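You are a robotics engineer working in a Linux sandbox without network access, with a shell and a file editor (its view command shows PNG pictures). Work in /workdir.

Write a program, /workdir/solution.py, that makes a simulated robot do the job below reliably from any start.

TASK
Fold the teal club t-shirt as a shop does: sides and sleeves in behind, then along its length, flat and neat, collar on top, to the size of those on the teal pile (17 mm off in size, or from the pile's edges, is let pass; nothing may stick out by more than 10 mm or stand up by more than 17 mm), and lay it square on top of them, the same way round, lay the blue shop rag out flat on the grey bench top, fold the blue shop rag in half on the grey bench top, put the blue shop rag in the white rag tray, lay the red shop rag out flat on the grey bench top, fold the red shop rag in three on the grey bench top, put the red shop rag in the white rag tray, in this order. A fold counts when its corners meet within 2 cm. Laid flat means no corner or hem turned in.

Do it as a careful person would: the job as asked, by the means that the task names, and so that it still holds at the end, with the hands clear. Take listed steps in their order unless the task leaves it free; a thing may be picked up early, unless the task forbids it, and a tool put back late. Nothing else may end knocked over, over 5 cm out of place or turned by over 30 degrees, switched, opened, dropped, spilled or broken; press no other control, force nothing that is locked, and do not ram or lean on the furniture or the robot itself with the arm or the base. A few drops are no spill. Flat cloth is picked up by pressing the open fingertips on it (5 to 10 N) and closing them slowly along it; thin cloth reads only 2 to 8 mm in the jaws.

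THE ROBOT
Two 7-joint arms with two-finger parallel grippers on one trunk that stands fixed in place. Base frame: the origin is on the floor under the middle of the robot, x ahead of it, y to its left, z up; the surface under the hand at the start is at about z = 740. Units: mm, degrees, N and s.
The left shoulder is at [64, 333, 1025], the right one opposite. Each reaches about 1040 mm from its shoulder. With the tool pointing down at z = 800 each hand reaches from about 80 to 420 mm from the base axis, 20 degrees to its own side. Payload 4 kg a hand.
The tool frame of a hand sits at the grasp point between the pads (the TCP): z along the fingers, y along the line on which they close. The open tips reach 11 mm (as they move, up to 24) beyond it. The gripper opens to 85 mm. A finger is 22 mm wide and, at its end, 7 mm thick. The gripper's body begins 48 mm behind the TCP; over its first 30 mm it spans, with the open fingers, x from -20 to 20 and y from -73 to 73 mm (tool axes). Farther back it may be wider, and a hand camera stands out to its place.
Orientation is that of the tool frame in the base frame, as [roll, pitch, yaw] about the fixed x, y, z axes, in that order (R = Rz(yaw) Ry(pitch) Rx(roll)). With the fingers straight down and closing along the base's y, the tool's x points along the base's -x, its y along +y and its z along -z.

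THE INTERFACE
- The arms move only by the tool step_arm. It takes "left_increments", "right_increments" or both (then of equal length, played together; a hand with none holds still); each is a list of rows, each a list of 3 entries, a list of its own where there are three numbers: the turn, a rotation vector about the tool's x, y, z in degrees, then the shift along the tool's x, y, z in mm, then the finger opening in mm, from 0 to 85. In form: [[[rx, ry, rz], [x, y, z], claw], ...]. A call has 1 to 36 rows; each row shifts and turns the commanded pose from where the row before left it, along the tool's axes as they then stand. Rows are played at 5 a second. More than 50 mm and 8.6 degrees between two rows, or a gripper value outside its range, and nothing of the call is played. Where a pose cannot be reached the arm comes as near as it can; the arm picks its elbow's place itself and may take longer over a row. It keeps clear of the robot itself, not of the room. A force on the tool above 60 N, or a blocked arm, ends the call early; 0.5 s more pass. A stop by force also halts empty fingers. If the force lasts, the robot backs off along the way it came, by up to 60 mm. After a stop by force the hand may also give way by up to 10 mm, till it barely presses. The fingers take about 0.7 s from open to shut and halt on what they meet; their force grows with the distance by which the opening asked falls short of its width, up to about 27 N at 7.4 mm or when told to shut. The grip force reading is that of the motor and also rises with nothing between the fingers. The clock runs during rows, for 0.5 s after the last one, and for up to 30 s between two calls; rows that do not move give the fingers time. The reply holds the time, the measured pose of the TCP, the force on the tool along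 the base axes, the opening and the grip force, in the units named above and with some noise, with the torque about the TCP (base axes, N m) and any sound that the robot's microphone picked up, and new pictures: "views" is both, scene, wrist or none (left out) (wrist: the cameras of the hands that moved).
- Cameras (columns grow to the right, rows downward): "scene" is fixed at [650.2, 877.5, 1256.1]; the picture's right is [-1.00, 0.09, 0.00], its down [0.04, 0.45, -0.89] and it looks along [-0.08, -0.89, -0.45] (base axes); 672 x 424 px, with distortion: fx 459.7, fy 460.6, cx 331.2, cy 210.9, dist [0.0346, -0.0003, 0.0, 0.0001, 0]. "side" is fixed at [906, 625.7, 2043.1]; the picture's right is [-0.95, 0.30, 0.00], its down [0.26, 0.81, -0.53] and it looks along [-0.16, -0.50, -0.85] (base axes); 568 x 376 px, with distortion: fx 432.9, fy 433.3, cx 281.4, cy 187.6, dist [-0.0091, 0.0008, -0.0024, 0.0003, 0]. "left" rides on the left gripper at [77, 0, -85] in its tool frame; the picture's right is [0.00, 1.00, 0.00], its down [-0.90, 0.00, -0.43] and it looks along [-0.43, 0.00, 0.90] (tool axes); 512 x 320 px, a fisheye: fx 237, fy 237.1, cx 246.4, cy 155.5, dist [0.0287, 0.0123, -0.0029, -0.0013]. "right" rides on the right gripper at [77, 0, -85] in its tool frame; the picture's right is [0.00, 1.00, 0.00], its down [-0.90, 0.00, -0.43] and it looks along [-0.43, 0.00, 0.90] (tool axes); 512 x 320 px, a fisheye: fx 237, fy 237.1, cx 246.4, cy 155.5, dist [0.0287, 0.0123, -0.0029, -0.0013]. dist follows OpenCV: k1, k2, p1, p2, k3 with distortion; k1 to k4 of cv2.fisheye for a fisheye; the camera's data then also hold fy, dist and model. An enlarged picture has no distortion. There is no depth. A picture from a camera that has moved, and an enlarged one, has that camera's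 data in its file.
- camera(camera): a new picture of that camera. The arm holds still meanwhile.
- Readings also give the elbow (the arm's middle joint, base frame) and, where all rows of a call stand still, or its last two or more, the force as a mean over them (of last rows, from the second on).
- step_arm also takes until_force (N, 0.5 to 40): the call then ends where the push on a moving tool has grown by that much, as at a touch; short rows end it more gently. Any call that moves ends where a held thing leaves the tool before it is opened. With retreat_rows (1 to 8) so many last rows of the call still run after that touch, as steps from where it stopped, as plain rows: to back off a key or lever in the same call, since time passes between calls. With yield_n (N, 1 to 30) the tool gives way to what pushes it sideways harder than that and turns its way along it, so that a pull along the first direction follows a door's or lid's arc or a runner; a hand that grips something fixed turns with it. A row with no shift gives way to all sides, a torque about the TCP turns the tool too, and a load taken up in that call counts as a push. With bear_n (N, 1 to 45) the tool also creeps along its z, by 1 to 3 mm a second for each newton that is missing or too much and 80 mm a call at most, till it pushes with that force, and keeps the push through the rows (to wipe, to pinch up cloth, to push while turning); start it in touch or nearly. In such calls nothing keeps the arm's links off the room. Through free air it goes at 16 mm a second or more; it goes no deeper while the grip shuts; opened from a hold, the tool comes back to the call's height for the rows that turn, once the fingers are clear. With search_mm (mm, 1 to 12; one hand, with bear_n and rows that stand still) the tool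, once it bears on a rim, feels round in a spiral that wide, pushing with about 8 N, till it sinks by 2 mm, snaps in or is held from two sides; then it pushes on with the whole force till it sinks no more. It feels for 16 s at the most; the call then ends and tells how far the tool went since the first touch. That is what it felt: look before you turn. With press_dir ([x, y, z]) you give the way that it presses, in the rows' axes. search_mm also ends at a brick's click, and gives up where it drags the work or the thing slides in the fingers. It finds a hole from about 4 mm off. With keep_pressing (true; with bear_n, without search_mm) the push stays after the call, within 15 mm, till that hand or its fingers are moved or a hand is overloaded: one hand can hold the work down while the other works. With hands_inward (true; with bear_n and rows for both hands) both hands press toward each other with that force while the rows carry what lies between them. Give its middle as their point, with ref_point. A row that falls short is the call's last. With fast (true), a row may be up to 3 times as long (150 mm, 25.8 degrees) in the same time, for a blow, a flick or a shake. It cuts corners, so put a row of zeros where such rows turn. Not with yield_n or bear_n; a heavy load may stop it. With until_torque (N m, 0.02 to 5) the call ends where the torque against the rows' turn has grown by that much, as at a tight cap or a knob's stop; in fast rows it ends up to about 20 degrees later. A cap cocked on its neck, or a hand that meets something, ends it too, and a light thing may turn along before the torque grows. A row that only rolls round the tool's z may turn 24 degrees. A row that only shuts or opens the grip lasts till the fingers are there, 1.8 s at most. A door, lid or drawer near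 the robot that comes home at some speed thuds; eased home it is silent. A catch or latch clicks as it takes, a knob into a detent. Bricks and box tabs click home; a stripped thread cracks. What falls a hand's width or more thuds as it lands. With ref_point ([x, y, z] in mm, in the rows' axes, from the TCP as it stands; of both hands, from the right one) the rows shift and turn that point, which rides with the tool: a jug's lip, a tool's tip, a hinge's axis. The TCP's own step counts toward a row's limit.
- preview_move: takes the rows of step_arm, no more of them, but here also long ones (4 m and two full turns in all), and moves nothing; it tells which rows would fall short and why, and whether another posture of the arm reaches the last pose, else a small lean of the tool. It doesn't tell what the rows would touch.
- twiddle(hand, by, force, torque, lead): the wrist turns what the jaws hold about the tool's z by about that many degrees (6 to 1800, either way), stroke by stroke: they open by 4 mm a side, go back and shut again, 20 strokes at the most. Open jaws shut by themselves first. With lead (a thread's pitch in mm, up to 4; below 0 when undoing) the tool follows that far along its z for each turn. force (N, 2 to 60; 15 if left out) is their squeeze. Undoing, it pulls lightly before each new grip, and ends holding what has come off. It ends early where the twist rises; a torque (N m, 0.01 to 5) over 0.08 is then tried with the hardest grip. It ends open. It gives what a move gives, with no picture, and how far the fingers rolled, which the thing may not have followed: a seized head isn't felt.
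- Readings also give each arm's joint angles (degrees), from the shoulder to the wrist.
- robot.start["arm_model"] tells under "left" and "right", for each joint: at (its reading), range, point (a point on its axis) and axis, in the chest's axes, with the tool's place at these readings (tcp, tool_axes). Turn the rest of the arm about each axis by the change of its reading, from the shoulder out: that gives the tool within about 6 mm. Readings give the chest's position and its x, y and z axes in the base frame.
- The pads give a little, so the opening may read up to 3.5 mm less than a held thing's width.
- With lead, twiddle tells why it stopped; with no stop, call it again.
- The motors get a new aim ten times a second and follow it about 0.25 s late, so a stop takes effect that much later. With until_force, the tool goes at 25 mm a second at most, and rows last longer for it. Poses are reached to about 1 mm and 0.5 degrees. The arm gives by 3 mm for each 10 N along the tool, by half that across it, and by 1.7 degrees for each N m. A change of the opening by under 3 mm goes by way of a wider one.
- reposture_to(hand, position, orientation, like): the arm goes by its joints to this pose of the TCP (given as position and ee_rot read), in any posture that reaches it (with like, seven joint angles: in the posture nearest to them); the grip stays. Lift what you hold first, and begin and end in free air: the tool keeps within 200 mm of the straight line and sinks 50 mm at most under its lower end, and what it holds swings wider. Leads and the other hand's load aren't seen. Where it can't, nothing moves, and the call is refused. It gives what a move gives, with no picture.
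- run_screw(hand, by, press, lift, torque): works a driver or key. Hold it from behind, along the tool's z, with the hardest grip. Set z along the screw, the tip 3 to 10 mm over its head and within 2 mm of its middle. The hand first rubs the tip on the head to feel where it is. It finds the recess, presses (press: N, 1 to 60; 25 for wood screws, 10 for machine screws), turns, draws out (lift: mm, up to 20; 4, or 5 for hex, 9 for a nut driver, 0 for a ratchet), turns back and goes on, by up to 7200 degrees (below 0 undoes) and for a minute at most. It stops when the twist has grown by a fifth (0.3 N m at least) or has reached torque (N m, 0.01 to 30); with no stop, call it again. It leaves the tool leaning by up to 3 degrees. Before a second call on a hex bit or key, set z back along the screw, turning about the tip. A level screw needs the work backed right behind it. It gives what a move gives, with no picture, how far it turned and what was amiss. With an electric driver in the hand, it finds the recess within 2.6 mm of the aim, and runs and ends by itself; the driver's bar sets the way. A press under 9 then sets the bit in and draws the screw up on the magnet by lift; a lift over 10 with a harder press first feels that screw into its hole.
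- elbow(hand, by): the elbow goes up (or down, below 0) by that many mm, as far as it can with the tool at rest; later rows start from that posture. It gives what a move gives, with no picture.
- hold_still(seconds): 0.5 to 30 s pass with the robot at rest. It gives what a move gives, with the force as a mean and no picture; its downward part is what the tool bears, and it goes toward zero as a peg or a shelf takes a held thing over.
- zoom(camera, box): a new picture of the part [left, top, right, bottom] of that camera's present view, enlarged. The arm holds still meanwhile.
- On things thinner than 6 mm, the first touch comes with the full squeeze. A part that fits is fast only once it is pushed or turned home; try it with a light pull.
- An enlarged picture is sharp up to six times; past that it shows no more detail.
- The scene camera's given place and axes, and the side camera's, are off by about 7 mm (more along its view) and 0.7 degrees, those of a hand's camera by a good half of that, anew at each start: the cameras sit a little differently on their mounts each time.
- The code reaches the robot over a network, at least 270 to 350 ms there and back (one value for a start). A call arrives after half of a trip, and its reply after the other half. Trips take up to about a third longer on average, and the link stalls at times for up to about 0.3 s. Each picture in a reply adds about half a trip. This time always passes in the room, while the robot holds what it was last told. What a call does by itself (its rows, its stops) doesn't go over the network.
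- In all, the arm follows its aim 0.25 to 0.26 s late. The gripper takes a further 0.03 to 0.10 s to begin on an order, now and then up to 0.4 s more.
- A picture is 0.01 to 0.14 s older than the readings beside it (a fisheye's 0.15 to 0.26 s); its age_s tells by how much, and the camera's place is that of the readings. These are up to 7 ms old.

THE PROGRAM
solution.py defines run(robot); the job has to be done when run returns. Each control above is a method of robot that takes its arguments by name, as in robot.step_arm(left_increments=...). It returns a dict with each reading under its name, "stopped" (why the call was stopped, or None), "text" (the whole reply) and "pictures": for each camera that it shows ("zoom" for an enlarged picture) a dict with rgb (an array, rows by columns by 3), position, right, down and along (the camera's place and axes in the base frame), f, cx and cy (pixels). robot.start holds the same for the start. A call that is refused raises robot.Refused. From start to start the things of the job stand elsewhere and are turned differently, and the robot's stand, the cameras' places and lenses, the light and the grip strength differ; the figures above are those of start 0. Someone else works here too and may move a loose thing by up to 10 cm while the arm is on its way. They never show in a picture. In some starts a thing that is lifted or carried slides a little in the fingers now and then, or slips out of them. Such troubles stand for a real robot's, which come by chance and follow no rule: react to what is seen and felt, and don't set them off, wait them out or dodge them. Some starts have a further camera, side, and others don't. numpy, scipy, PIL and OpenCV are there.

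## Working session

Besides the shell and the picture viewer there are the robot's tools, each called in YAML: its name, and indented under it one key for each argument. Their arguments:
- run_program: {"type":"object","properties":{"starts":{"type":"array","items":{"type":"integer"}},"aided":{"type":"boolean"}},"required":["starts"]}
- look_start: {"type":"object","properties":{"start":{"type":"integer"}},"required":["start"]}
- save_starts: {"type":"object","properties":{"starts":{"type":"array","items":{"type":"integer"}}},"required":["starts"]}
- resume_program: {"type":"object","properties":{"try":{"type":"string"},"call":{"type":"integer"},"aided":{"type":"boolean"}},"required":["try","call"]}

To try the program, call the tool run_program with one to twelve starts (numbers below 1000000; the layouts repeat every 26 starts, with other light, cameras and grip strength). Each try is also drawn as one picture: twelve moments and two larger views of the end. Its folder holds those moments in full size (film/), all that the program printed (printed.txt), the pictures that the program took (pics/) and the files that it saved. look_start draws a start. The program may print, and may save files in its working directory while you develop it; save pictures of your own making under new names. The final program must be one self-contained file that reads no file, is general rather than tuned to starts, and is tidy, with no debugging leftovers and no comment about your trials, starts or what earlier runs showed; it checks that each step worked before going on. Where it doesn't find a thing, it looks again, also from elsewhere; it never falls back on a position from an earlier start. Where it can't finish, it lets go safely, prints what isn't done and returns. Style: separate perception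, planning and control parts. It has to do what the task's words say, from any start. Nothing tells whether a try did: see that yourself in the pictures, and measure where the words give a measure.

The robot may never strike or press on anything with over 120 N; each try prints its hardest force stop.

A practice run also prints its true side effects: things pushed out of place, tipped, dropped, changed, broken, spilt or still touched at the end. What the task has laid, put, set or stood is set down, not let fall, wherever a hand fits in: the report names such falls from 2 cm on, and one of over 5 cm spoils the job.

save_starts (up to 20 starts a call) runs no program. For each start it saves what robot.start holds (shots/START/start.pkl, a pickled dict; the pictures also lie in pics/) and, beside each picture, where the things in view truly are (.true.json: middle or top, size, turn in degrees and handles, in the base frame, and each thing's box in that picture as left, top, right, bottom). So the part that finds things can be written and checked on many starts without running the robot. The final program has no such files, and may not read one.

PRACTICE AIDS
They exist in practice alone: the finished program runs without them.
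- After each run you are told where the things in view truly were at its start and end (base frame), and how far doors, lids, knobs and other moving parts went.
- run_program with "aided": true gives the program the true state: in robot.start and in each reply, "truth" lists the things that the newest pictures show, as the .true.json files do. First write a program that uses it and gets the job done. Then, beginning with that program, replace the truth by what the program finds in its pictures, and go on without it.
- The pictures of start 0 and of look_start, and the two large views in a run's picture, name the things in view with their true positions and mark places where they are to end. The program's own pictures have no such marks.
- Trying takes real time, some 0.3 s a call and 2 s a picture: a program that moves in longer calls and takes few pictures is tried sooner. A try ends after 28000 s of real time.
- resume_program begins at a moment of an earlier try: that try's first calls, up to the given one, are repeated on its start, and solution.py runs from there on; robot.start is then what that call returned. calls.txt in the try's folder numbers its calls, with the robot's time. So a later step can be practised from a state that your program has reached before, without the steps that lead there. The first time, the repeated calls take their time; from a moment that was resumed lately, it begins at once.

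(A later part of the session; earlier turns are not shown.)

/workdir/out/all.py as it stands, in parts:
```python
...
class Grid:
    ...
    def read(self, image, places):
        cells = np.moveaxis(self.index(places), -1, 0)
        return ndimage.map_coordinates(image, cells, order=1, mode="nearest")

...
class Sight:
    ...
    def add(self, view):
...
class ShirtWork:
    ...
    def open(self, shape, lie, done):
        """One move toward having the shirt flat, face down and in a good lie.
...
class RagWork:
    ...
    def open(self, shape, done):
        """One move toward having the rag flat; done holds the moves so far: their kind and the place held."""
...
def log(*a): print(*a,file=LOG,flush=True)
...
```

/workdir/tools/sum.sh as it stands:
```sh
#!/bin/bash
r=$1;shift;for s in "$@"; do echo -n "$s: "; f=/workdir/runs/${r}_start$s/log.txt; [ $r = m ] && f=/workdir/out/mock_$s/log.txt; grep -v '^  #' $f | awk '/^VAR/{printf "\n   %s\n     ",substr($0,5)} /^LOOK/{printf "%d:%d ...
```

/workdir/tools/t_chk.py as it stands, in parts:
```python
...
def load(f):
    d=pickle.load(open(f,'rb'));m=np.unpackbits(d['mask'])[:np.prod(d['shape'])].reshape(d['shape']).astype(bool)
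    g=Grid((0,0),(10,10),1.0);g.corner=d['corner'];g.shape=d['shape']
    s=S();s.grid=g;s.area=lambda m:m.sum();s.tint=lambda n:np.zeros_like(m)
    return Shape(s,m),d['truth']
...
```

View /workdir/out/c.png

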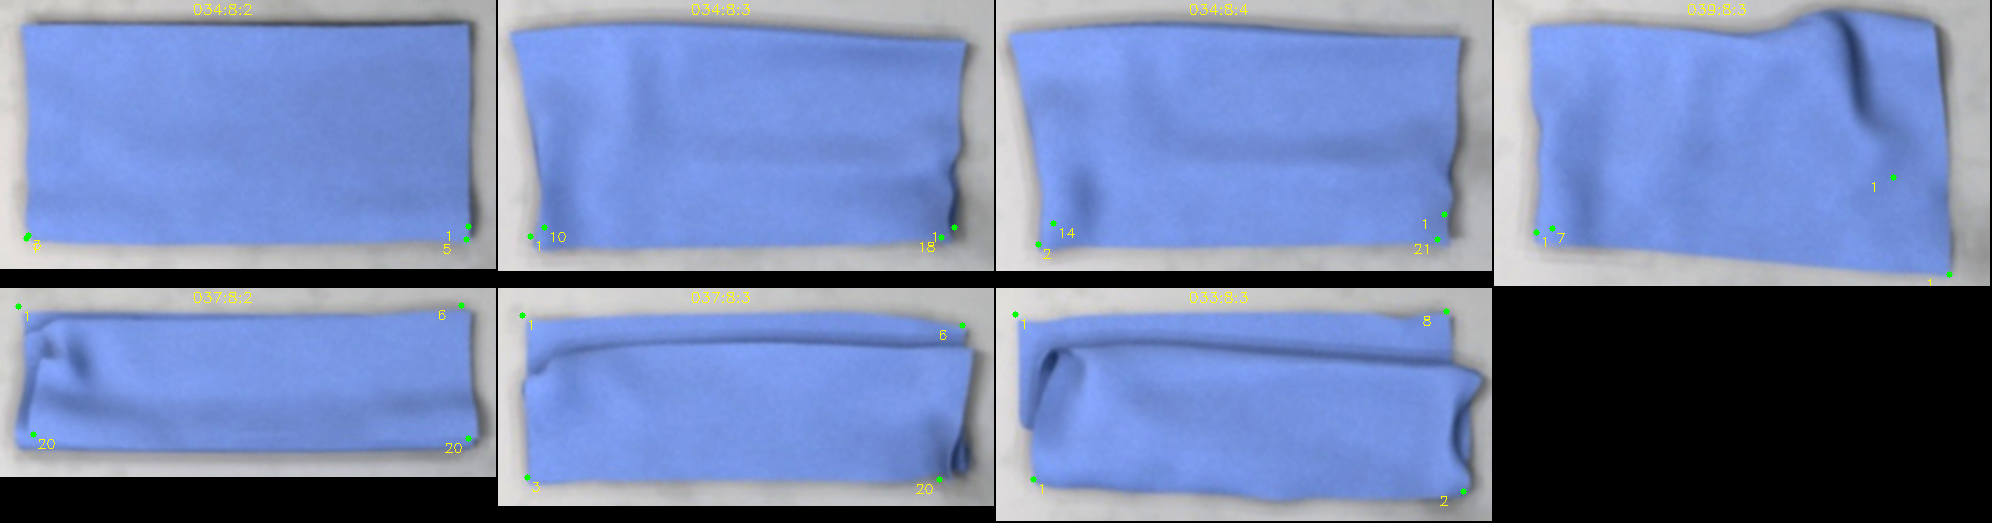

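```bash
cd /workdir; tools/sum.sh 023 0 1 2 3 5 7 8 9 11 14 15 19 | cut -c1-400; python3 tools/t_pile.py 023 0 1 2 3 5 7 8 9 11 14 15 19 | cut -c1-230; grep -E "^(LOOK|PINCHED|LAID|TROUBLE)" runs/029_start8/log.txt | cut -c1-200
```

```text
0: 1:22 draw 2:21 
   side0 hem0 pile0 pat1 clear0 dw38
     3:30 draw 4:83 shoulders 5:136 hem 6:141 shoulders 7:147 fold 8:113 fold 9:76 pat 10:77 fold 11:40 put 12:41 pat 13:42 off 
   side2 hem1 pile1 pat0 clear0 dw38
     14:55 draw 15:55 ends 16:60 third 17:104 shoulders 18:98 third 19:100 third 20:105 draw 21:68 ends 22:85 shoulders 23:140 hem 24:133 shoulders 25:140 fold 26:111 fold 27:74 fold 28:39 put 29:41 pat 30:41 
1: 1:26 draw 2:26 
   side1 hem1 pile0 pat1 clear1 dw36
     3:30 draw 4:55 ends 5:101 shoulders + 6:130 third 7:144 shoulders 8:147 fold 9:108 fold 10:76 pat 11:77 fold 12:40 put 13:43 pat 14:43 
2: 1:22 draw 2:27 
   side2 hem2 pile0 pat1 clear0 dw38
     3:30 draw 4:74 ends 5:116 hem 6:145 fold 7:111 fold 8:75 pat 9:75 fold 10:38 put 11:41 pat 12:42 off 
   side0 hem0 pile1 pat0 clear0 dw38
     13:39 draw 14:66 ends 15:106 shoulders 16:139 shoulders 17:143 fold 18:107 fold 19:78 fold ![an arm fell short] 
3: 1:20 draw 2:22 
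   side3 hem0 pile1 pat1 clear1 dw38
     3:30 draw 4:55 ends 5:111 hem 6:141 shoulders 7:143 hem 8:142 shoulders 9:145 fold 10:112 fold 11:76 pat 12:76 fold 13:40 put 14:42 pat 15:42 
5: 1:22 draw 2:27 
   side0 hem1 pile1 pat0 clear0 dw36
     3:30 draw 4:89 shoulders 5:142 fold 6:108 fold 7:77 fold + 8:40 put 9:43 pat 10:43 off 
   side2 hem2 pile2 pat1 clear0 dw36
     11:42 draw 12:59 ends 13:104 shoulders 14:141 hem 15:139 shoulders 16:146 fold 17:112 fold 18:76 pat 19:76 fold 20:39 put 21:43 pat 22:44 
7: 1:22 draw 2:25 
   side1 hem2 pile1 pat0 clear1 dw38
     3:30 draw 4:68 ends 5:104 shoulders 6:142 fold 7:111 fold 8:73 fold 9:38 put 10:42 pat 11:42 off 
   side3 hem0 pile2 pat1 clear1 dw38
     12:58 draw 13:63 ends 14:49 draw 15:55 ends 16:65 third 17:100 third 18:102 draw 19:69 ends 20:89 hem 21:110 shoulders 22:80 third 23:99 third 24:99 draw 25:68 draw ![the t-shirt does not come to lie flat] 
8: 1:22 draw 2:28 
   side2 hem0 pile2 pat0 clear0 dw38
     3:30 draw 4:69 ends 5:108 hem 6:141 shoulders 7:145 fold 8:110 fold 9:76 fold 10:40 put 11:46 pat 12:46 off 
   side0 hem1 pile3 pat1 clear0 dw38
     13:49 draw 14:58 ends 15:91 shoulders 16:142 fold 17:102 fold 18:76 pat 19:76 fold 20:43 put 21:46 pat 22:46 
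9: 1:22 draw 2:32 
   side3 hem1 pile2 pat0 clear1 dw36
     3:30 draw 4:54 ends 5:97 shoulders 6:127 hem 7:139 shoulders 8:146 fold 9:109 fold 10:77 fold 11:42 put 12:46 pat 13:46 off 
   side1 hem2 pile3 pat1 clear1 dw36
     14:40 draw 15:60 ends 16:96 shoulders 17:137 shoulders 18:142 fold 19:109 fold 20:76 pat 21:76 fold 22:40 put ![an arm fell short] 
11: 1:22 draw 2:22 
   side0 hem2 pile2 pat1 clear0 dw38
     3:30 draw 4:76 ends 5:116 hem 6:141 shoulders 7:140 hem 8:140 shoulders 9:142 hem 10:139 shoulders 11:142 fold 12:98 fold 13:79 pat 14:79 fold ![an arm fell short] 
14: 1:21 draw 2:25 
   side1 hem0 pile3 pat1 clear1 dw38
     3:30 draw 4:52 ends 5:103 hem 6:131 shoulders 7:124 third + 8:134 shoulders 9:144 third 10:141 shoulders 11:146 third 12:140 shoulders 13:148 third 14:138 hem + 15:138 hem 16:142 shoulders ![the t-shirt does not come to lie flat] 
15: 1:21 draw 2:23 
   side2 hem1 pile3 pat1 clear0 dw36
     3:30 draw 4:62 ends 5:117 hem 6:136 shoulders 7:147 fold 8:110 fold 9:78 pat 10:78 fold 11:42 put 12:43 pat 13:43 off 
   side0 hem2 pile0 pat0 clear0 dw36
     14:46 draw 15:62 ends 16:95 third 17:107 hem 18:139 shoulders 19:126 hem 20:141 shoulders 21:147 fold 22:105 fold 23:76 fold 24:42 put 25:46 pat 26:46 
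19: 1:22 draw 2:25 
   side3 hem2 pile3 pat1 clear1 dw38
     3:30 draw 4:61 ends 5:95 shoulders 6:143 shoulders 7:143 ![the hands cannot fold the first side] 
   side1 hem0 pile0 pat0 clear1 dw38
     8:142 fold 9:104 fold 10:77 fold 11:41 put 12:42 pat 13:43 off 
   side0 hem1 pile1 pat1 clear1 dw38
     14:34 draw 15:59 ends 16:54 draw 17:73 ends 18:103 shoulders 19:140 shoulders 20:143 hem 21:142 shoulders 22:144 shoulders 23:143 hem ![the fingers are empty] 24:29 draw ![the fingers are empty] 25:30 draw 26:59 ends 27:101 third ![the t-shirt does not come to lie flat] 
0 side0 hem0 pile0 p packet [225. 190.] neck [108. -13.  11.] hem [66. 53. 27.] [ 75. -37.  26.] top 30.0 | seen [226. 206.] [-110.  -99.] [117. 107.] pile err [-10.  -9.]
0 side0 hem0 pile0 p packet  neck [110. -12.   9.] hem [72. 55. 26.] [ 76. -36.  25.] top 27.0 | seen [227. 203.] [-108.  -98.] [119. 105.] pile err [-10.  -9.]
0 side2 hem1 pile1 p packet [227. 182.] neck [108. -15.  10.] hem [57. 31. 34.] [ 62. -46.  24.] top 37.0 | seen [234. 194.] [-109.  -98.] [125.  96.] pile err [-11.  -9.]
0 side2 hem1 pile1 p packet  neck [110. -16.   7.] hem [59. 31. 31.] [ 64. -46.  23.] top 33.0 | seen [238. 192.] [-112.  -98.] [125.  94.] pile err [-11.  -9.]
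1 side1 hem1 pile0 p packet [222. 194.] neck [112.  17.   4.] hem [75. 96.  8.] [ 79. -76.  34.] top 34.0 | seen [233. 214.] [-117. -102.] [116. 112.] pile err [-1. -1.]
1 side1 hem1 pile0 p packet  neck [111.  19.   0.] hem [75. 97.  4.] [ 82. -77.  31.] top 34.0 | seen [232. 215.] [-117. -103.] [115. 112.] pile err [-1. -1.]
2 side2 hem2 pile0 p packet [219. 185.] neck [102. -11.  22.] hem [65. 38. 27.] [ 69. -55.  24.] top 37.0 | seen [228. 206.] [-109. -107.] [119. 100.] pile err [-7. -1.]
2 side2 hem2 pile0 p packet  neck [106. -11.  22.] hem [66. 37. 26.] [ 72. -54.  24.] top 32.0 | seen [232. 206.] [-108. -107.] [123.  98.] pile err [-7. -1.]
3 side3 hem0 pile1 p packet [230. 186.] neck [112.  10.   2.] hem [ 46. 103.  17.] [ 75. -34.  25.] top 34.0 | seen [233. 212.] [-108.  -99.] [126. 112.] pile err [-8.  1.]
3 side3 hem0 pile1 p packet  neck [111.   8.   1.] hem [ 48. 104.  11.] [ 77. -35.  25.] top 31.0 | seen [234. 211.] [-108. -100.] [126. 111.] pile err [-8.  1.]
5 side0 hem1 pile1 p packet [216. 199.] neck [113. -20.   2.] hem [66. 84. 25.] [ 72. -55.  22.] top 36.0 | seen [226. 213.] [-102. -105.] [124. 108.] pile err [-7.  1.]
5 side0 hem1 pile1 p packet  neck [113. -19.  -2.] hem [66. 85. 22.] [ 71. -55.  22.] top 32.0 | seen [226. 212.] [-102. -105.] [124. 107.] pile err [-7.  1.]
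5 side2 hem2 pile2 p packet [224. 187.] neck [106.  13.  20.] hem [36. 87. 26.] [ 51. -28.  26.] top 35.0 | seen [243. 202.] [-121.  -94.] [122. 108.] pile err [-6.  1.]
5 side2 hem2 pile2 p packet  neck [108.  13.  20.] hem [35. 88. 23.] [ 49. -27.  27.] top 32.0 | seen [247. 201.] [-124.  -92.] [123. 109.] pile err [-6.  1.]
7 side1 hem2 pile1 p packet [226. 182.] neck [114.  -1.   4.] hem [55. 46. 36.] [ 70. -84.  22.] top 38.0 | seen [231. 211.] [-107. -112.] [124.  99.] pile err [-5. -0.]
7 side1 hem2 pile1 p packet  neck [115.   0.   1.] hem [57. 49. 32.] [ 68. -86.  22.] top 34.0 | seen [234. 209.] [-108. -111.] [126.  98.] pile err [-5. -0.]
8 side2 hem0 pile2 p packet [226. 198.] neck [87. 23. 22.] hem [58. 98. -6.] [ 74. -82.  25.] top 33.0 | seen [234. 231.] [-119. -113.] [115. 119.] pile err [-9. -4.]
8 side2 hem0 pile2 p packet  neck [90. 22. 22.] hem [58. 98. -6.] [ 76. -85.  22.] top 29.0 | seen [238. 231.] [-120. -114.] [118. 118.] pile err [-9. -4.]
8 side0 hem1 pile3 p packet [232. 203.] neck [112.  19.  13.] hem [56. 44. 24.] [ 56. -83.  22.] top 34.0 | seen [241. 217.] [-115. -102.] [126. 115.] pile err [-8. -3.]
8 side0 hem1 pile3 p packet  neck [112.  20.  12.] hem [58. 45. 24.] [ 59. -84.  22.] top 30.0 | seen [241. 216.] [-115. -101.] [126. 115.] pile err [-8. -3.]
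9 side3 hem1 pile2 p packet [236. 194.] neck [101. -52.  22.] hem [ 41. 112.   5.] [ 37. -35.  29.] top 37.0 | seen [255. 214.] [-129. -107.] [126. 107.] pile err [-11.  -5.]
9 side3 hem1 pile2 p packet  neck [100. -47.  22.] hem [ 37. 115.  -4.] [ 38. -31.  27.] top 32.0 | seen [257. 216.] [-130. -106.] [127. 110.] pile err [-11.  -5.]
15 side2 hem1 pile3 p packet [231. 191.] neck [112.   6.  -1.] hem [64. 95. 20.] [ 65. -61.  22.] top 38.0 | seen [231. 206.] [-107. -104.] [124. 102.] pile err [-9. -1.]
15 side2 hem1 pile3 p packet  neck [111.   7.  -3.] hem [66. 98. 20.] [ 68. -61.  22.] top 36.0 | seen [231. 205.] [-106. -102.] [125. 103.] pile err [-9. -1.]
15 side0 hem2 pile0 p packet [234. 194.] neck [113.  14.  -7.] hem [ 32. 100.  -4.] [  47. -101.  -13.] top 31.0 | seen [239. 231.] [-121. -122.] [118. 109.] pile err [2. 5.]
15 side0 hem2 pile0 p packet  neck [114.  15.  -9.] hem [ 29. 100.  -4.] [  46. -101.  -13.] top 34.0 | seen [240. 231.] [-122. -122.] [118. 109.] pile err [2. 5.]
19 side1 hem0 pile0 p packet [234. 193.] neck [109.  37.   9.] hem [42. 91. 20.] [ 77. -78.  23.] top 39.0 | seen [232. 231.] [-102. -106.] [129. 125.] pile err [-7. -6.]
19 side1 hem0 pile0 p packet  neck [110.  38.   5.] hem [42. 91. 19.] [ 77. -81.  22.] top 33.0 | seen [233. 233.] [-102. -109.] [131. 124.] pile err [-7. -6.]
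LOOK 1 blue t 192.5 area 75803 views 2 [[634.0, 279.0, 741.0], [370.0, 248.0, 743.0], [390.0, -24.0, 741.0], [662.0, 3.0, 748.0]] None open 1.0 top 753.0
PINCHED 2.4 2.4
LAID 2.4 2.4
LOOK 2 blue t 217.5 area 38366 views 3 [[519.0, 267.0, 741.0], [518.0, 264.0, 741.0], [542.0, -10.0, 744.0], [544.0, -8.0, 741.0]] None open 0.52 top 751.0
PINCHED 7.1 6.6
TROUBLE the fingers are empty
```

```bash
cd /workdir; cat tools/mock.py; grep -h "^LIES" runs/023_start*/log.txt | cut -c1-260
```

```text
"""Kinematic mock with origami cloth: python3 tools/mock.py start (runs solution.py in out/mock_START)"""
import sys,os,pickle,inspect,time,numpy as np,cv2
from scipy.spatial.transform import Rotation as Ro
S=int(sys.argv[1]);src=open('/workdir/solution.py').read()
os.makedirs(f'/workdir/out/mock_{S}',exist_ok=True);os.chdir(f'/workdir/out/mock_{S}');os.system('rm -f *')
G={};exec(compile(src,'/workdir/solution.py','exec'),G);globals().update({k:v for k,v in G.items() if k not in('S','src','run','os','D')})
T=pickle.load(open('/workdir/out/layouts.pkl','rb'))[S];off=T['grey bench top_top']['top'][1]+10
PILES={0:(369,433,-77),1:(505,532,-82),3:(452,399,-98),5:(407,396,-95),7:(379,468,-62),8:(465,477,-90),9:(390,484,-85),11:(406,486,-119),14:(421,488,-90),15:(498,536,-94),16:(464,480,-77),19:(406,483,-107)}
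rng=np.random.default_rng(S);p=PILES.get(S,(rng.uniform(370,500),390+off+rng.uniform(0,45),rng.uniform(-119,-62)))
pile=Box(p[:2],direction(p[2]+90),(217,179));t=T['white rag tray'];tray=Box(t['centre'][:2],direction(t['yaw']),(330,200))
COL=dict(teal=(70,110,113),blue=(72,90,135),red=(180,78,75))
class Cloth:
    def __init__(s,c):
        P=SHIRT if c=='teal' else RAG;g=Grid.around(P,3,1.5);s.m=g.points(g.fill(P));s.c=c;s.z=742
        s.p=np.array(T[NAMES[c]]['centre'][:2])+rotated(s.m-s.m.mean(0),40+S*0)*0.42;s.up=np.ones(len(s.m),bool);s.lay=np.zeros(len(s.m))
        s.pink=(np.linalg.norm(s.m-(150,0),axis=1)<36)&(c=='teal')
C={c:Cloth(c) for c in COL};TG=Grid((0,-900),(1200,1000),2.)
noise=cv2.GaussianBlur(rng.normal(0,1,TG.shape).astype(np.float32),(0,0),2.5)*25
def layers():
    P=TG.places();im=np.dstack([120+noise]*3);im[(P[...,1]<-630+off)|(P[...,1]>610+off)|(P[...,0]>1020)]=(170,150,140);im[P[...,0]<200]=40
    out=[(740,im,None)];im2=np.zeros_like(im);m2=TG.fill(tray.outline());im2[m2]=(180,168,163);out.append((768,im2,m2))
    im3=np.zeros_like(im);m3=TG.fill(pile.outline());im3[m3]=COL['teal'];im3[np.linalg.norm(P-pile.at(-43,0),axis=-1)<33]=(220,150,168);out.append((780,im3,m3))
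    for c in C.values():
        im=np.zeros(TG.shape+(3,),np.float32);m=np.zeros(TG.shape,bool);o=np.argsort(c.lay,kind='stable');i=np.clip(np.round(TG.index(c.p[o])).astype(int),0,np.array(TG.shape)-1)
        im[i[:,0],i[:,1]]=np.where((c.pink&c.up)[o,None],(220,150,168),COL[c.c]);m[i[:,0],i[:,1]]=1
        h=ndimage.binary_closing(m,iterations=2)&~m;im[h]=COL[c.c];out.append((c.z,im,m|h))
    return out
class Robot:
    class Refused(Exception): pass
    def __init__(s):
        s.start=pickle.load(open(f'/workdir/shots/{S}/start.pkl','rb'));s.arm={h:Arm(s.start['arm_model'][h],np.array(s.start['chest position'])) for h in HANDS}
        s.q={h:np.array(s.start[h+'_joint angles'],float) for h in HANDS};s.w=dict.fromkeys(HANDS,85.);s.t=0;s.held={};s.tex=None
        s.pic=s.start['pictures']['left']
    def fk(s,h): return s.arm[h].forward(s.q[h])[:2]
    def tip(s,h): p,A=s.fk(h);return p+A[:,2]*24
    def reply(s,**k):
        r=dict(t=round(s.t,1),stopped=None,text='',pictures={})
        for h in HANDS:
            p,A=s.fk(h);r.update({h+'_position':p.round(1).tolist(),h+'_ee_rot':Ro.from_matrix(A).as_euler('xyz',True).tolist(),h+'_joint angles':s.q[h].tolist(),h+'_force':[0,0,0],h+'_width':3. if h in s.held else s.w[h],h+'_gripper_force':0})
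        r.update(k);return r
    def step_arm(s,left_increments=None,right_increments=None,bear_n=None,until_force=None,**k):
        R={h:r for h,r in zip(HANDS,(left_increments,right_increments)) if r};n=len(next(iter(R.values())));assert n<=36
        cmd={h:list(s.fk(h)) for h in R};s.t+=1.0+(2 if bear_n else 0)
        for i in range(n):
            s.t+=0.2
            for h in R:
                rv,sh,w=R[h][i];assert length(rv)<=8.6*(3 if k.get('fast') else 1) and length(sh)<=50*(3 if k.get('fast') else 1) and 0<=w<=85,(rv,sh,w)
                cmd[h][0]=cmd[h][0]+cmd[h][1]@sh;cmd[h][1]=cmd[h][1]@Ro.from_rotvec(rv,degrees=True).as_matrix()
                pose=s.arm[h].pose_of(cmd[h][0],Ro.from_matrix(cmd[h][1]).as_euler('xyz',True),s.q[h]);q=s.arm[h].solve(s.q[h],pose,20)
                if q is None: print('SHORT',h,pose);return s.reply()
                s.q[h]=q
                if w<1 and s.w[h]>=1 and bear_n:
                    tp=s.tip(h)[:2];c=min(C.values(),key=lambda c:np.linalg.norm(c.p-tp,axis=1).min());d=np.linalg.norm(c.p-tp,axis=1)
                    if d.min()<12: j=(d-0.01*c.lay).argmin();s.held[h]=dict(c=c,j=j,p0=tp,path=[])
                if h in s.held: s.held[h]['path'].append(s.tip(h))
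                s.w[h]=w
            if s.held and all(s.w[h]>5 for h in s.held): s.drop()
            if until_force and len(s.held)==2:
                a,b=s.held.values()
                if length(s.tip('left')-s.tip('right'))>length(a['c'].m[a['j']]-b['c'].m[b['j']])+8: return s.reply(stopped='force')
        return s.reply()
    def drop(s):
        F={f.function:f.frame.f_locals for f in inspect.stack()};H=list(s.held.values());c=H[0]['c'];q=np.array([h['path'][-1][:2] for h in H]);s.held={};s.tex=None
        name=F['move']['name'] if 'move' in F else '';M=F['let_go']['move'] if 'let_go' in F else None;L=M and dict(outward=M.ways[0],grips=M.grips,result=M.result)
        if M is None: F={}
        def over(pt,n):
            d=(c.p-pt)@n;k=d<0;c.p[k]-=2*d[k,None]*n;c.up[k]^=True;c.lay[k]=2*c.lay.max()+1-c.lay[k]
        if name.startswith('fold') and c.c!='teal':
            o=L['outward'];r=np.mean([g.spot for g in L['grips']],0)
            if c.c=='blue': over(r,-o);c.p+=q.mean(0)+20*o-r
            else: over(r,o);over(r+91*o,o)
        elif name.startswith('fold'):
            e=np.mean([g.edge for g in L['grips']],0);g=q.mean(0)+L['outward']*L['grips'][0].spare;over((e+g)/2,unit(g-e))
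        elif name.startswith(('put','turn')):
            pk=F['put_away'].get('packet') or F['put_away']['box'];pk=Box(pk.centre,pk.axis*(-1 if c.c=='red' else 1),pk.size);fl=c.c=='teal' and name[0]=='p';l=pk.local(c.p)*(1,-1 if fl else 1);c.p=L['result'].centre+rotated(l,heading(L['result'].axis));c.z=750 if name[0]=='t' else 790 if c.c=='teal' else 770+len(c.c)*-0.1
            if fl: c.up^=True;c.lay=c.lay.max()-c.lay
        elif 'draw_out' in F:
            c.z=742;a=heading(L['outward']);v=c.m-c.m[H[0]['j']];r=np.linalg.norm(v,axis=1);ph=np.radians(wrap(np.degrees(np.arctan2(v[:,1],v[:,0]))-heading(v.mean(0))));ph=ph*0.4 if c.c=='teal' else np.arcsin(np.sin(ph/0.33*np.pi/2))*0.33/(np.pi/2)
            c.p=q[0]+rotated(np.c_[-r*np.cos(ph),-r*np.sin(ph)],a)
        elif 'lay_out' in F and len(H)==2:
            a=direction(F['lay_out']['bearing']);m0,m1=c.m[H[0]['j']],c.m[H[1]['j']];e=unit(m1-m0);E=unit(q[1]-q[0]);u=(c.m-(m0+m1)/2)@e;v=(c.m-m0)@left_of(e)
            small=min((v>0).mean(),(v<0).mean())<0.16;sg=np.sign(v.mean())*np.ones(len(v)) if small else np.where(v>0,1,-1)
            c.p=q.mean(0)+u[:,None]*E-(v*sg)[:,None]*a;c.up=(left_of(E)@(-a)*sg>0)^(len(sys.argv)>2);c.lay=(sg>0)*1.
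        else: c.p=c.p+(q-np.array([h['p0'] for h in H])).mean(0)*0.3
    def reposture_to(s,hand,position,orientation,like): s.q[hand]=np.array(like);s.t+=3;return s.reply()
    def elbow(s,hand,by): print('ELBOW');return s.reply()
    def shoot(s,h,pic):
        p,A=s.fk(h);ax=CAMERA_AXES@A.T;pic=dict(pic,position=p+A@CAMERA_ON_TOOL,right=ax[0],down=ax[1],along=ax[2]);H,W=pic['rgb'].shape[:2]
        x,y=np.meshgrid((np.arange(W)-pic['cx'])/pic['f'],(np.arange(H)-pic['cy'])/pic['f']);r=np.hypot(x,y)+1e-9
        if pic.get('model')=='fisheye': th=np.linspace(0,1.4,200);th=np.interp(r,th*np.polyval([*pic['dist'][::-1],1],th**2),th)
        else: th=np.arctan(r)
        ray=np.dstack([x/r*np.sin(th),y/r*np.sin(th),np.cos(th)])@ax;s.tex=s.tex or layers()
        for z,im,m in s.tex:
            i=TG.index(pic['position'][:2]+ray[...,:2]*((z-pic['position'][2])/np.minimum(ray[...,2:],-1e-3)))[...,::-1].astype(np.float32)
            if m is None: out=cv2.remap(im,i,None,1,borderMode=1)
            else: a=cv2.remap(m.astype(np.float32),i,None,1)[...,None];out=out*(1-a)+cv2.remap(im,i,None,1)
        pic['rgb']=out.clip(0,255).astype(np.uint8);return pic
    def camera(s,camera): s.t+=.5;return dict(text='',stopped=None,pictures={camera:s.shoot(camera,s.pic)})
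    def zoom(s,camera,box):
        k=512/max(box[2]-box[0],box[3]-box[1])*0.8;s.t+=.5
        return dict(text='',stopped=None,pictures={'zoom':s.shoot(camera,dict(rgb=np.zeros((512,512,3)),f=237*k,cx=256-k*((box[0]+box[2])/2-246),cy=256-k*((box[1]+box[3])/2-155)))})
t0=time.time();r=Robot();G['run'](r);print('start',S,'sim %.0f s, real %.0f s'%(r.t,time.time()-t0))
LIES 192:320,-40,15 241:300,40,0 210:340,-100,30 211:320,100,-15 263:360,0,15
LIES 287:360,20,15 231:340,180,-30 inf:380,-40,30 274:400,180,-45 272:320,60,15 361:360,100,0
LIES 235:380,180,-45 196:320,180,-30 225:440,220,-60 209:360,240,-45 inf:460,160,-45 281:320,60,15
LIES inf:480,320,-45 inf:460,60,45 inf:560,340,-60 inf:560,-20,60 inf:420,260,-30 inf:660,300,-75 inf:560,40,60 inf:620,-20,75 inf:640,380,-75 inf:660,-60,75 inf:680,240,-75 inf:560,400,-60 690:760,180,180 inf:820,100,165 766:820,180,180 inf:860,20,150 inf:880
LIES 233:340,200,-30 272:400,200,-45 313:360,60,15 259:280,200,-30 inf:360,0,30 301:320,100,15
LIES inf:400,280,-45 395:560,260,-75 inf:380,60,30 inf:460,-20,45 inf:600,220,-75 inf:560,-120,60 408:480,260,-60 inf:420,20,45 inf:660,220,-75 inf:440,320,-60 inf:660,-160,75 inf:520,-80,60
LIES 265:340,140,-30 319:340,0,15 298:380,180,-45 269:280,140,-30 inf:360,-60,30 251:320,200,-30
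LIES 214:280,20,0 186:300,-40,15 218:340,40,-15 215:340,-80,30 190:340,100,-30
LIES 197:320,-40,15 249:300,20,0 200:340,120,-30 214:340,-100,30 201:360,180,-45
LIES 198:340,-80,30 234:340,-20,15 238:380,-120,45 188:300,20,15 307:340,60,0
LIES 272:400,260,-45 316:480,240,-60 inf:400,40,30 inf:460,-40,45 inf:460,300,-60 302:540,280,-75 354:560,220,-75 inf:540,-120,60 inf:460,20,45 307:540,340,-75
LIES 263:360,0,15 215:340,160,-30 238:320,40,15 inf:380,-60,30 355:360,80,0 236:380,200,-45
```

```bash
cd /workdir; grep -o "pback=[-0-9]*" old/src023/z_dev.py; grep -n "pback" old/src023/*.py | cut -c1-250; diff <(sed -n '/^def find_pile/,/^def find_tray/p' old/src023/e_see.py) <(sed -n '/^def find_pile/,/^def find_tray/p' src/e_see.py); diff <(sed -n '/^def transfer_stops/,/^def camera/p' old/src023/g_plan.py) <(sed -n '/^def transfer_stops/,/^def level/p' src/g_plan.py); grep -m1 "^PILE" runs/023_start0/log.txt | cut -c1-600; grep -o " L=[0-9]*" old/src023/z_dev.py; ls runs/023_start0 runs/023_start0/pics | head -40; grep -B2 -A12 "fell short" runs/023_start2/log.txt runs/023_start9/log.txt runs/023_start11/log.txt | grep -v "^--" | cut -c1-330 | grep -E "PLAN|short|fell" | head
```

```text
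pback=8
old/src023/k_job.py:72:    grips, goal = fold_grips(edge, packet), Box(pile.at(V['pback'], 0), -pile.axis, packet.size)
old/src023/z_dev.py:8: cuff=136,hemd=415,bulge=3,taper=3,sfloor=2,sw=36,sd=28,swipe=20,sslide=0,sleast=1.85,sopen=20,srise=1,slean=30,hemw=66,L=230,hbulge=6,hfloor=8,mw=40,md=32,mwipe=20,mslide=0,W=185,W2=185,first=12,pw=44,pd=34,ps=62,pslide=0,pdip=
27,35d26
<     """Stops that carry a folded cloth level, from its box into the box goal."""
<     turn = wrap(heading(goal.axis) - heading(packet.axis))
<     held = np.array([grip.held for grip in grips]) - packet.centre
<     stops = [Stop(packet.centre + (goal.centre - packet.centre) * share + rotated(held, share * turn), TRAY_RIM + 50, share * turn, pace=18)
<              for share in np.linspace(0, 1, 2 + int(abs(turn) / 30))]
<     return stops + [Stop(stops[-1].places, floor + 4, turn, pace=12)]
< 
< 
< def camera_poses(arms, sample, outline):
PILE [{'name': 'folded club t-shirt', 'centre': [379.0, 444.0, 750.0], 'size': [189.0, 229.0, 21.0], 'yaw': -80.0, 'tilt': 0, 'foot_top_z': [738.0, 762.0]}]
runs/023_start0:
calls.txt
film
film.png
log.txt
o01.jpg
o02.jpg
o03.jpg
o04.jpg
o05.jpg
o06.jpg
o07.jpg
o08.jpg
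o09.jpg
o10.jpg
o11.jpg
o12.jpg
o13.jpg
o14.jpg
o15.jpg
o16.jpg
o17.jpg
o18.jpg
o19.jpg
o20.jpg
o21.jpg
o22.jpg
o23.jpg
o24.jpg
o25.jpg
o26.jpg
o27.jpg
o28.jpg
o29.jpg
o30.jpg
pics
printed.txt
s01.pkl
s02.pkl
s03.pkl
runs/023_start2/log.txt-  #187 step_arm 23  t 666.8 l [425 220 808] F[ 1.6  0.6 -0.1] w2.4 q[-15  32 -28] r [344 112 827] F[ 0.8  0.  -0.4] w3.1 q[106  98 118] right hand out of reach, approached as far as the arm can: row 21 (row 21: the arm would meet the robot's body; short by 19.0 mm and 0.0 degrees)
runs/023_start2/log.txt:TROUBLE an arm fell short
runs/023_start9/log.txt-  #219 step_arm 22  t 743.6 l [314 549 840] F[ 1.6 -2.  -0.9] w6.7 q[-78  31  -3] r [328 412 846] F[ 0.2  2.  -0.4] w5.8 q[86 62 15] right hand out of reach, approached as far as the arm can: row 20 (row 20: the arm would meet the other arm; short by 9.0 mm and 0.0 degrees)
runs/023_start9/log.txt:TROUBLE an arm fell short
runs/023_start11/log.txt-  #149 step_arm 23  t 481.2 l [424 196 834] F[-0.4 -0.5 -1.4] w1.6 q[-10  26 -28] r [349  80 839] F[ 0.  -0.1  0.7] w3.4 q[108  90 109] right hand out of reach, approached as far as the arm can: row 20 (row 20: the arm would meet the robot's body; short by 10.0 mm and 2.0 degrees)
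runs/023_start11/log.txt:TROUBLE an arm fell short
```

```bash
cd /workdir; python3 - <<'E'
import json,glob,re,numpy as np
for s in (0,1,2,3,5,7,8,9,15,19):
    T={}
    for f in glob.glob(f'shots/{s}/pics/*.true.json'):
        d=json.load(open(f));d=d if isinstance(d,list) else d.get('things',d)
        for t in d:
            if 'folded' in t['name']: T[t['centre'][2]]=(t['centre'],t['yaw'],t['size'])
    L=open(f'runs/023_start{s}/log.txt').read().split('\n')
    i=next(i for i,l in enumerate(L) if l.startswith('PILE'));b=next(x for x in L[i:] if x.startswith('BOX'))
    print(s,T,'|',b[b.rindex('['):], L[i][40:90])
E
```

```text
0 {} | [370.5 433.6] 12.578935623168945 entre': [379.0, 444.0, 750.0], 'size': [189.0, 229
1 {} | [505.1 532.2] 7.683982372283937 entre': [506.0, 533.0, 750.0], 'size': [189.0, 229
2 {} | [373.  483.4] -11.74998474121094 entre': [380.0, 483.0, 750.0], 'size': [189.0, 229
3 {} | [454.2 398.3] -8.443191528320312 entre': [462.0, 396.0, 750.0], 'size': [189.0, 229
5 {} | [410.5 396.3] -5.069419860839845 entre': [417.0, 394.0, 750.0], 'size': [189.0, 229
7 {} | [380.6 469.7] 27.58808326721191 entre': [385.0, 472.0, 750.0], 'size': [189.0, 229
8 {} | [466.6 475.8] -0.4583511352539063 entre': [476.0, 479.0, 750.0], 'size': [189.0, 229
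9 {} | [390.8 485.5] 4.502189636230469 entre': [402.0, 491.0, 750.0], 'size': [189.0, 229
15 {} | [499.1 534.9] -4.085617065429688 entre': [508.0, 535.0, 750.0], 'size': [189.0, 229
19 {} | [407.6 481. ] -16.52088928222656 entre': [416.0, 484.0, 750.0], 'size': [189.0, 229
```

```bash
cd /workdir; ls shots/0/pics; python3 - <<'E'
import json,glob
for s in (0,1,2,3,5,8,15):
  seen=set()
  for f in glob.glob(f'shots/{s}/pics/*.true.json'):
    d=json.load(open(f))
    for t in (d if isinstance(d,list) else sum((v for v in d.values() if isinstance(v,list)),[])):
        if isinstance(t,dict) and ('fold' in t['name'] or 'pile' in t['name']):
            k=str({a:b for a,b in t.items() if a!='box'})
            if k not in seen: seen.add(k);print(s,k[:250])
E
grep -h -m1 "^PILE" runs/02[0-2]_start0/log.txt | cut -c1-400; grep -n "t_pile\|pback" tools/*.py | cut -c1-200 | head
```

```text
000_left.json
000_left.png
000_left.true.json
000_right.json
000_right.png
000_right.true.json
000_scene.json
000_scene.png
000_scene.true.json
000_side.json
000_side.png
000_side.true.json
```

```bash
cd /workdir; head -c 1500 shots/0/pics/000_side.true.json; echo; python3 - <<'E'
import pickle
T=pickle.load(open('out/layouts.pkl','rb'));print(list(T[0]))
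E
grep -h "^PILE" runs/023_start*/log.txt | cut -c1-300 | sort | uniq | head -20; cat runs/023_start0/printed.txt | tail -20 | cut -c1-400
```

```text
{"time_s": 0.0, "things": [{"name": "teal club t-shirt", "centre": [408.0, 25.0, 772.0], "corners": [[294.0, -33.0, 748.0], [372.0, -78.0, 742.0], [500.0, 104.0, 743.0], [449.0, 130.0, 744.0]], "top_z": 851.0, "own_corners": [[396.0, 103.0, 741.0], [411.0, 32.0, 741.0], [314.0, -33.0, 741.0], [479.0, 86.0, 741.0]], "lies_open": 0.21, "neck": [393.0, -61.0, 745.0], "box": [339, 179, 394, 241]}, {"name": "blue shop rag", "centre": [627.0, 401.0, 756.0], "corners": [[517.0, 431.0, 754.0], [551.0, 303.0, 741.0], [712.0, 366.0, 741.0], [697.0, 476.0, 741.0]], "top_z": 791.0, "own_corners": [[677.0, 325.0, 741.0], [665.0, 438.0, 741.0], [523.0, 416.0, 741.0], [551.0, 303.0, 741.0]], "lies_open": 0.31, "box": [316, 299, 387, 372]}, {"name": "grey bench top", "top": [610.0, -10.0, 740.0], "size": [1220.0, 820.0], "yaw": -90.0}, {"name": "white rag tray", "top": [341.0, -432.0, 744.0], "size": [320.0, 190.0], "yaw": -89.0}, {"name": "red shop rag", "centre": [587.0, -444.0, 761.0], "corners": [[515.0, -418.0, 741.0], [566.0, -508.0, 752.0], [705.0, -503.0, 752.0], [583.0, -366.0, 757.0]], "top_z": 800.0, "own_corners": [[574.0, -444.0, 741.0], [520.0, -406.0, 761.0], [517.0, -448.0, 768.0], [705.0, -503.0, 752.0]], "lies_open": 0.22, "box": [242, 103, 295, 135]}, {"name": "white rag tray", "centre": [341.0, -432.0, 754.0], "size": [330.0, 200.0, 28.0], "yaw": -89.0, "tilt": 0, "foot_top_z": [740.0, 768.0], "box": [298, 72, 377, 148]}]}
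['teal club t-shirt', 'blue shop rag', 'grey bench top_top', 'white rag tray_top', 'red shop rag', 'white rag tray']
PILE [{'name': 'folded club t-shirt', 'centre': [379.0, 444.0, 750.0], 'size': [189.0, 229.0, 21.0], 'yaw': -80.0, 'tilt': 0, 'foot_top_z': [738.0, 762.0]}]
PILE [{'name': 'folded club t-shirt', 'centre': [380.0, 483.0, 750.0], 'size': [189.0, 229.0, 21.0], 'yaw': -104.0, 'tilt': 0, 'foot_top_z': [738.0, 762.0]}]
PILE [{'name': 'folded club t-shirt', 'centre': [385.0, 472.0, 750.0], 'size': [189.0, 229.0, 21.0], 'yaw': -65.0, 'tilt': 0, 'foot_top_z': [738.0, 762.0]}]
PILE [{'name': 'folded club t-shirt', 'centre': [402.0, 491.0, 750.0], 'size': [189.0, 229.0, 21.0], 'yaw': -88.0, 'tilt': 0, 'foot_top_z': [738.0, 762.0]}]
PILE [{'name': 'folded club t-shirt', 'centre': [416.0, 484.0, 750.0], 'size': [189.0, 229.0, 21.0], 'yaw': -109.0, 'tilt': 0, 'foot_top_z': [738.0, 762.0]}]
PILE [{'name': 'folded club t-shirt', 'centre': [417.0, 394.0, 750.0], 'size': [189.0, 229.0, 21.0], 'yaw': -98.0, 'tilt': 0, 'foot_top_z': [738.0, 762.0]}]
PILE [{'name': 'folded club t-shirt', 'centre': [462.0, 396.0, 750.0], 'size': [189.0, 229.0, 21.0], 'yaw': -101.0, 'tilt': 0, 'foot_top_z': [738.0, 762.0]}]
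PILE [{'name': 'folded club t-shirt', 'centre': [475.0, 479.0, 750.0], 'size': [189.0, 229.0, 21.0], 'yaw': -93.0, 'tilt': 0, 'foot_top_z': [738.0, 762.0]}]
PILE [{'name': 'folded club t-shirt', 'centre': [476.0, 479.0, 750.0], 'size': [189.0, 229.0, 21.0], 'yaw': -93.0, 'tilt': 0, 'foot_top_z': [738.0, 762.0]}]
PILE [{'name': 'folded club t-shirt', 'centre': [496.0, 530.0, 750.0], 'size': [189.0, 229.0, 21.0], 'yaw': -99.0, 'tilt': 0, 'foot_top_z': [738.0, 762.0]}]
PILE [{'name': 'folded club t-shirt', 'centre': [506.0, 533.0, 750.0], 'size': [189.0, 229.0, 21.0], 'yaw': -88.0, 'tilt': 0, 'foot_top_z': [738.0, 762.0]}]
PILE [{'name': 'folded club t-shirt', 'centre': [508.0, 535.0, 750.0], 'size': [189.0, 229.0, 21.0], 'yaw': -97.0, 'tilt': 0, 'foot_top_z': [738.0, 762.0]}]
```

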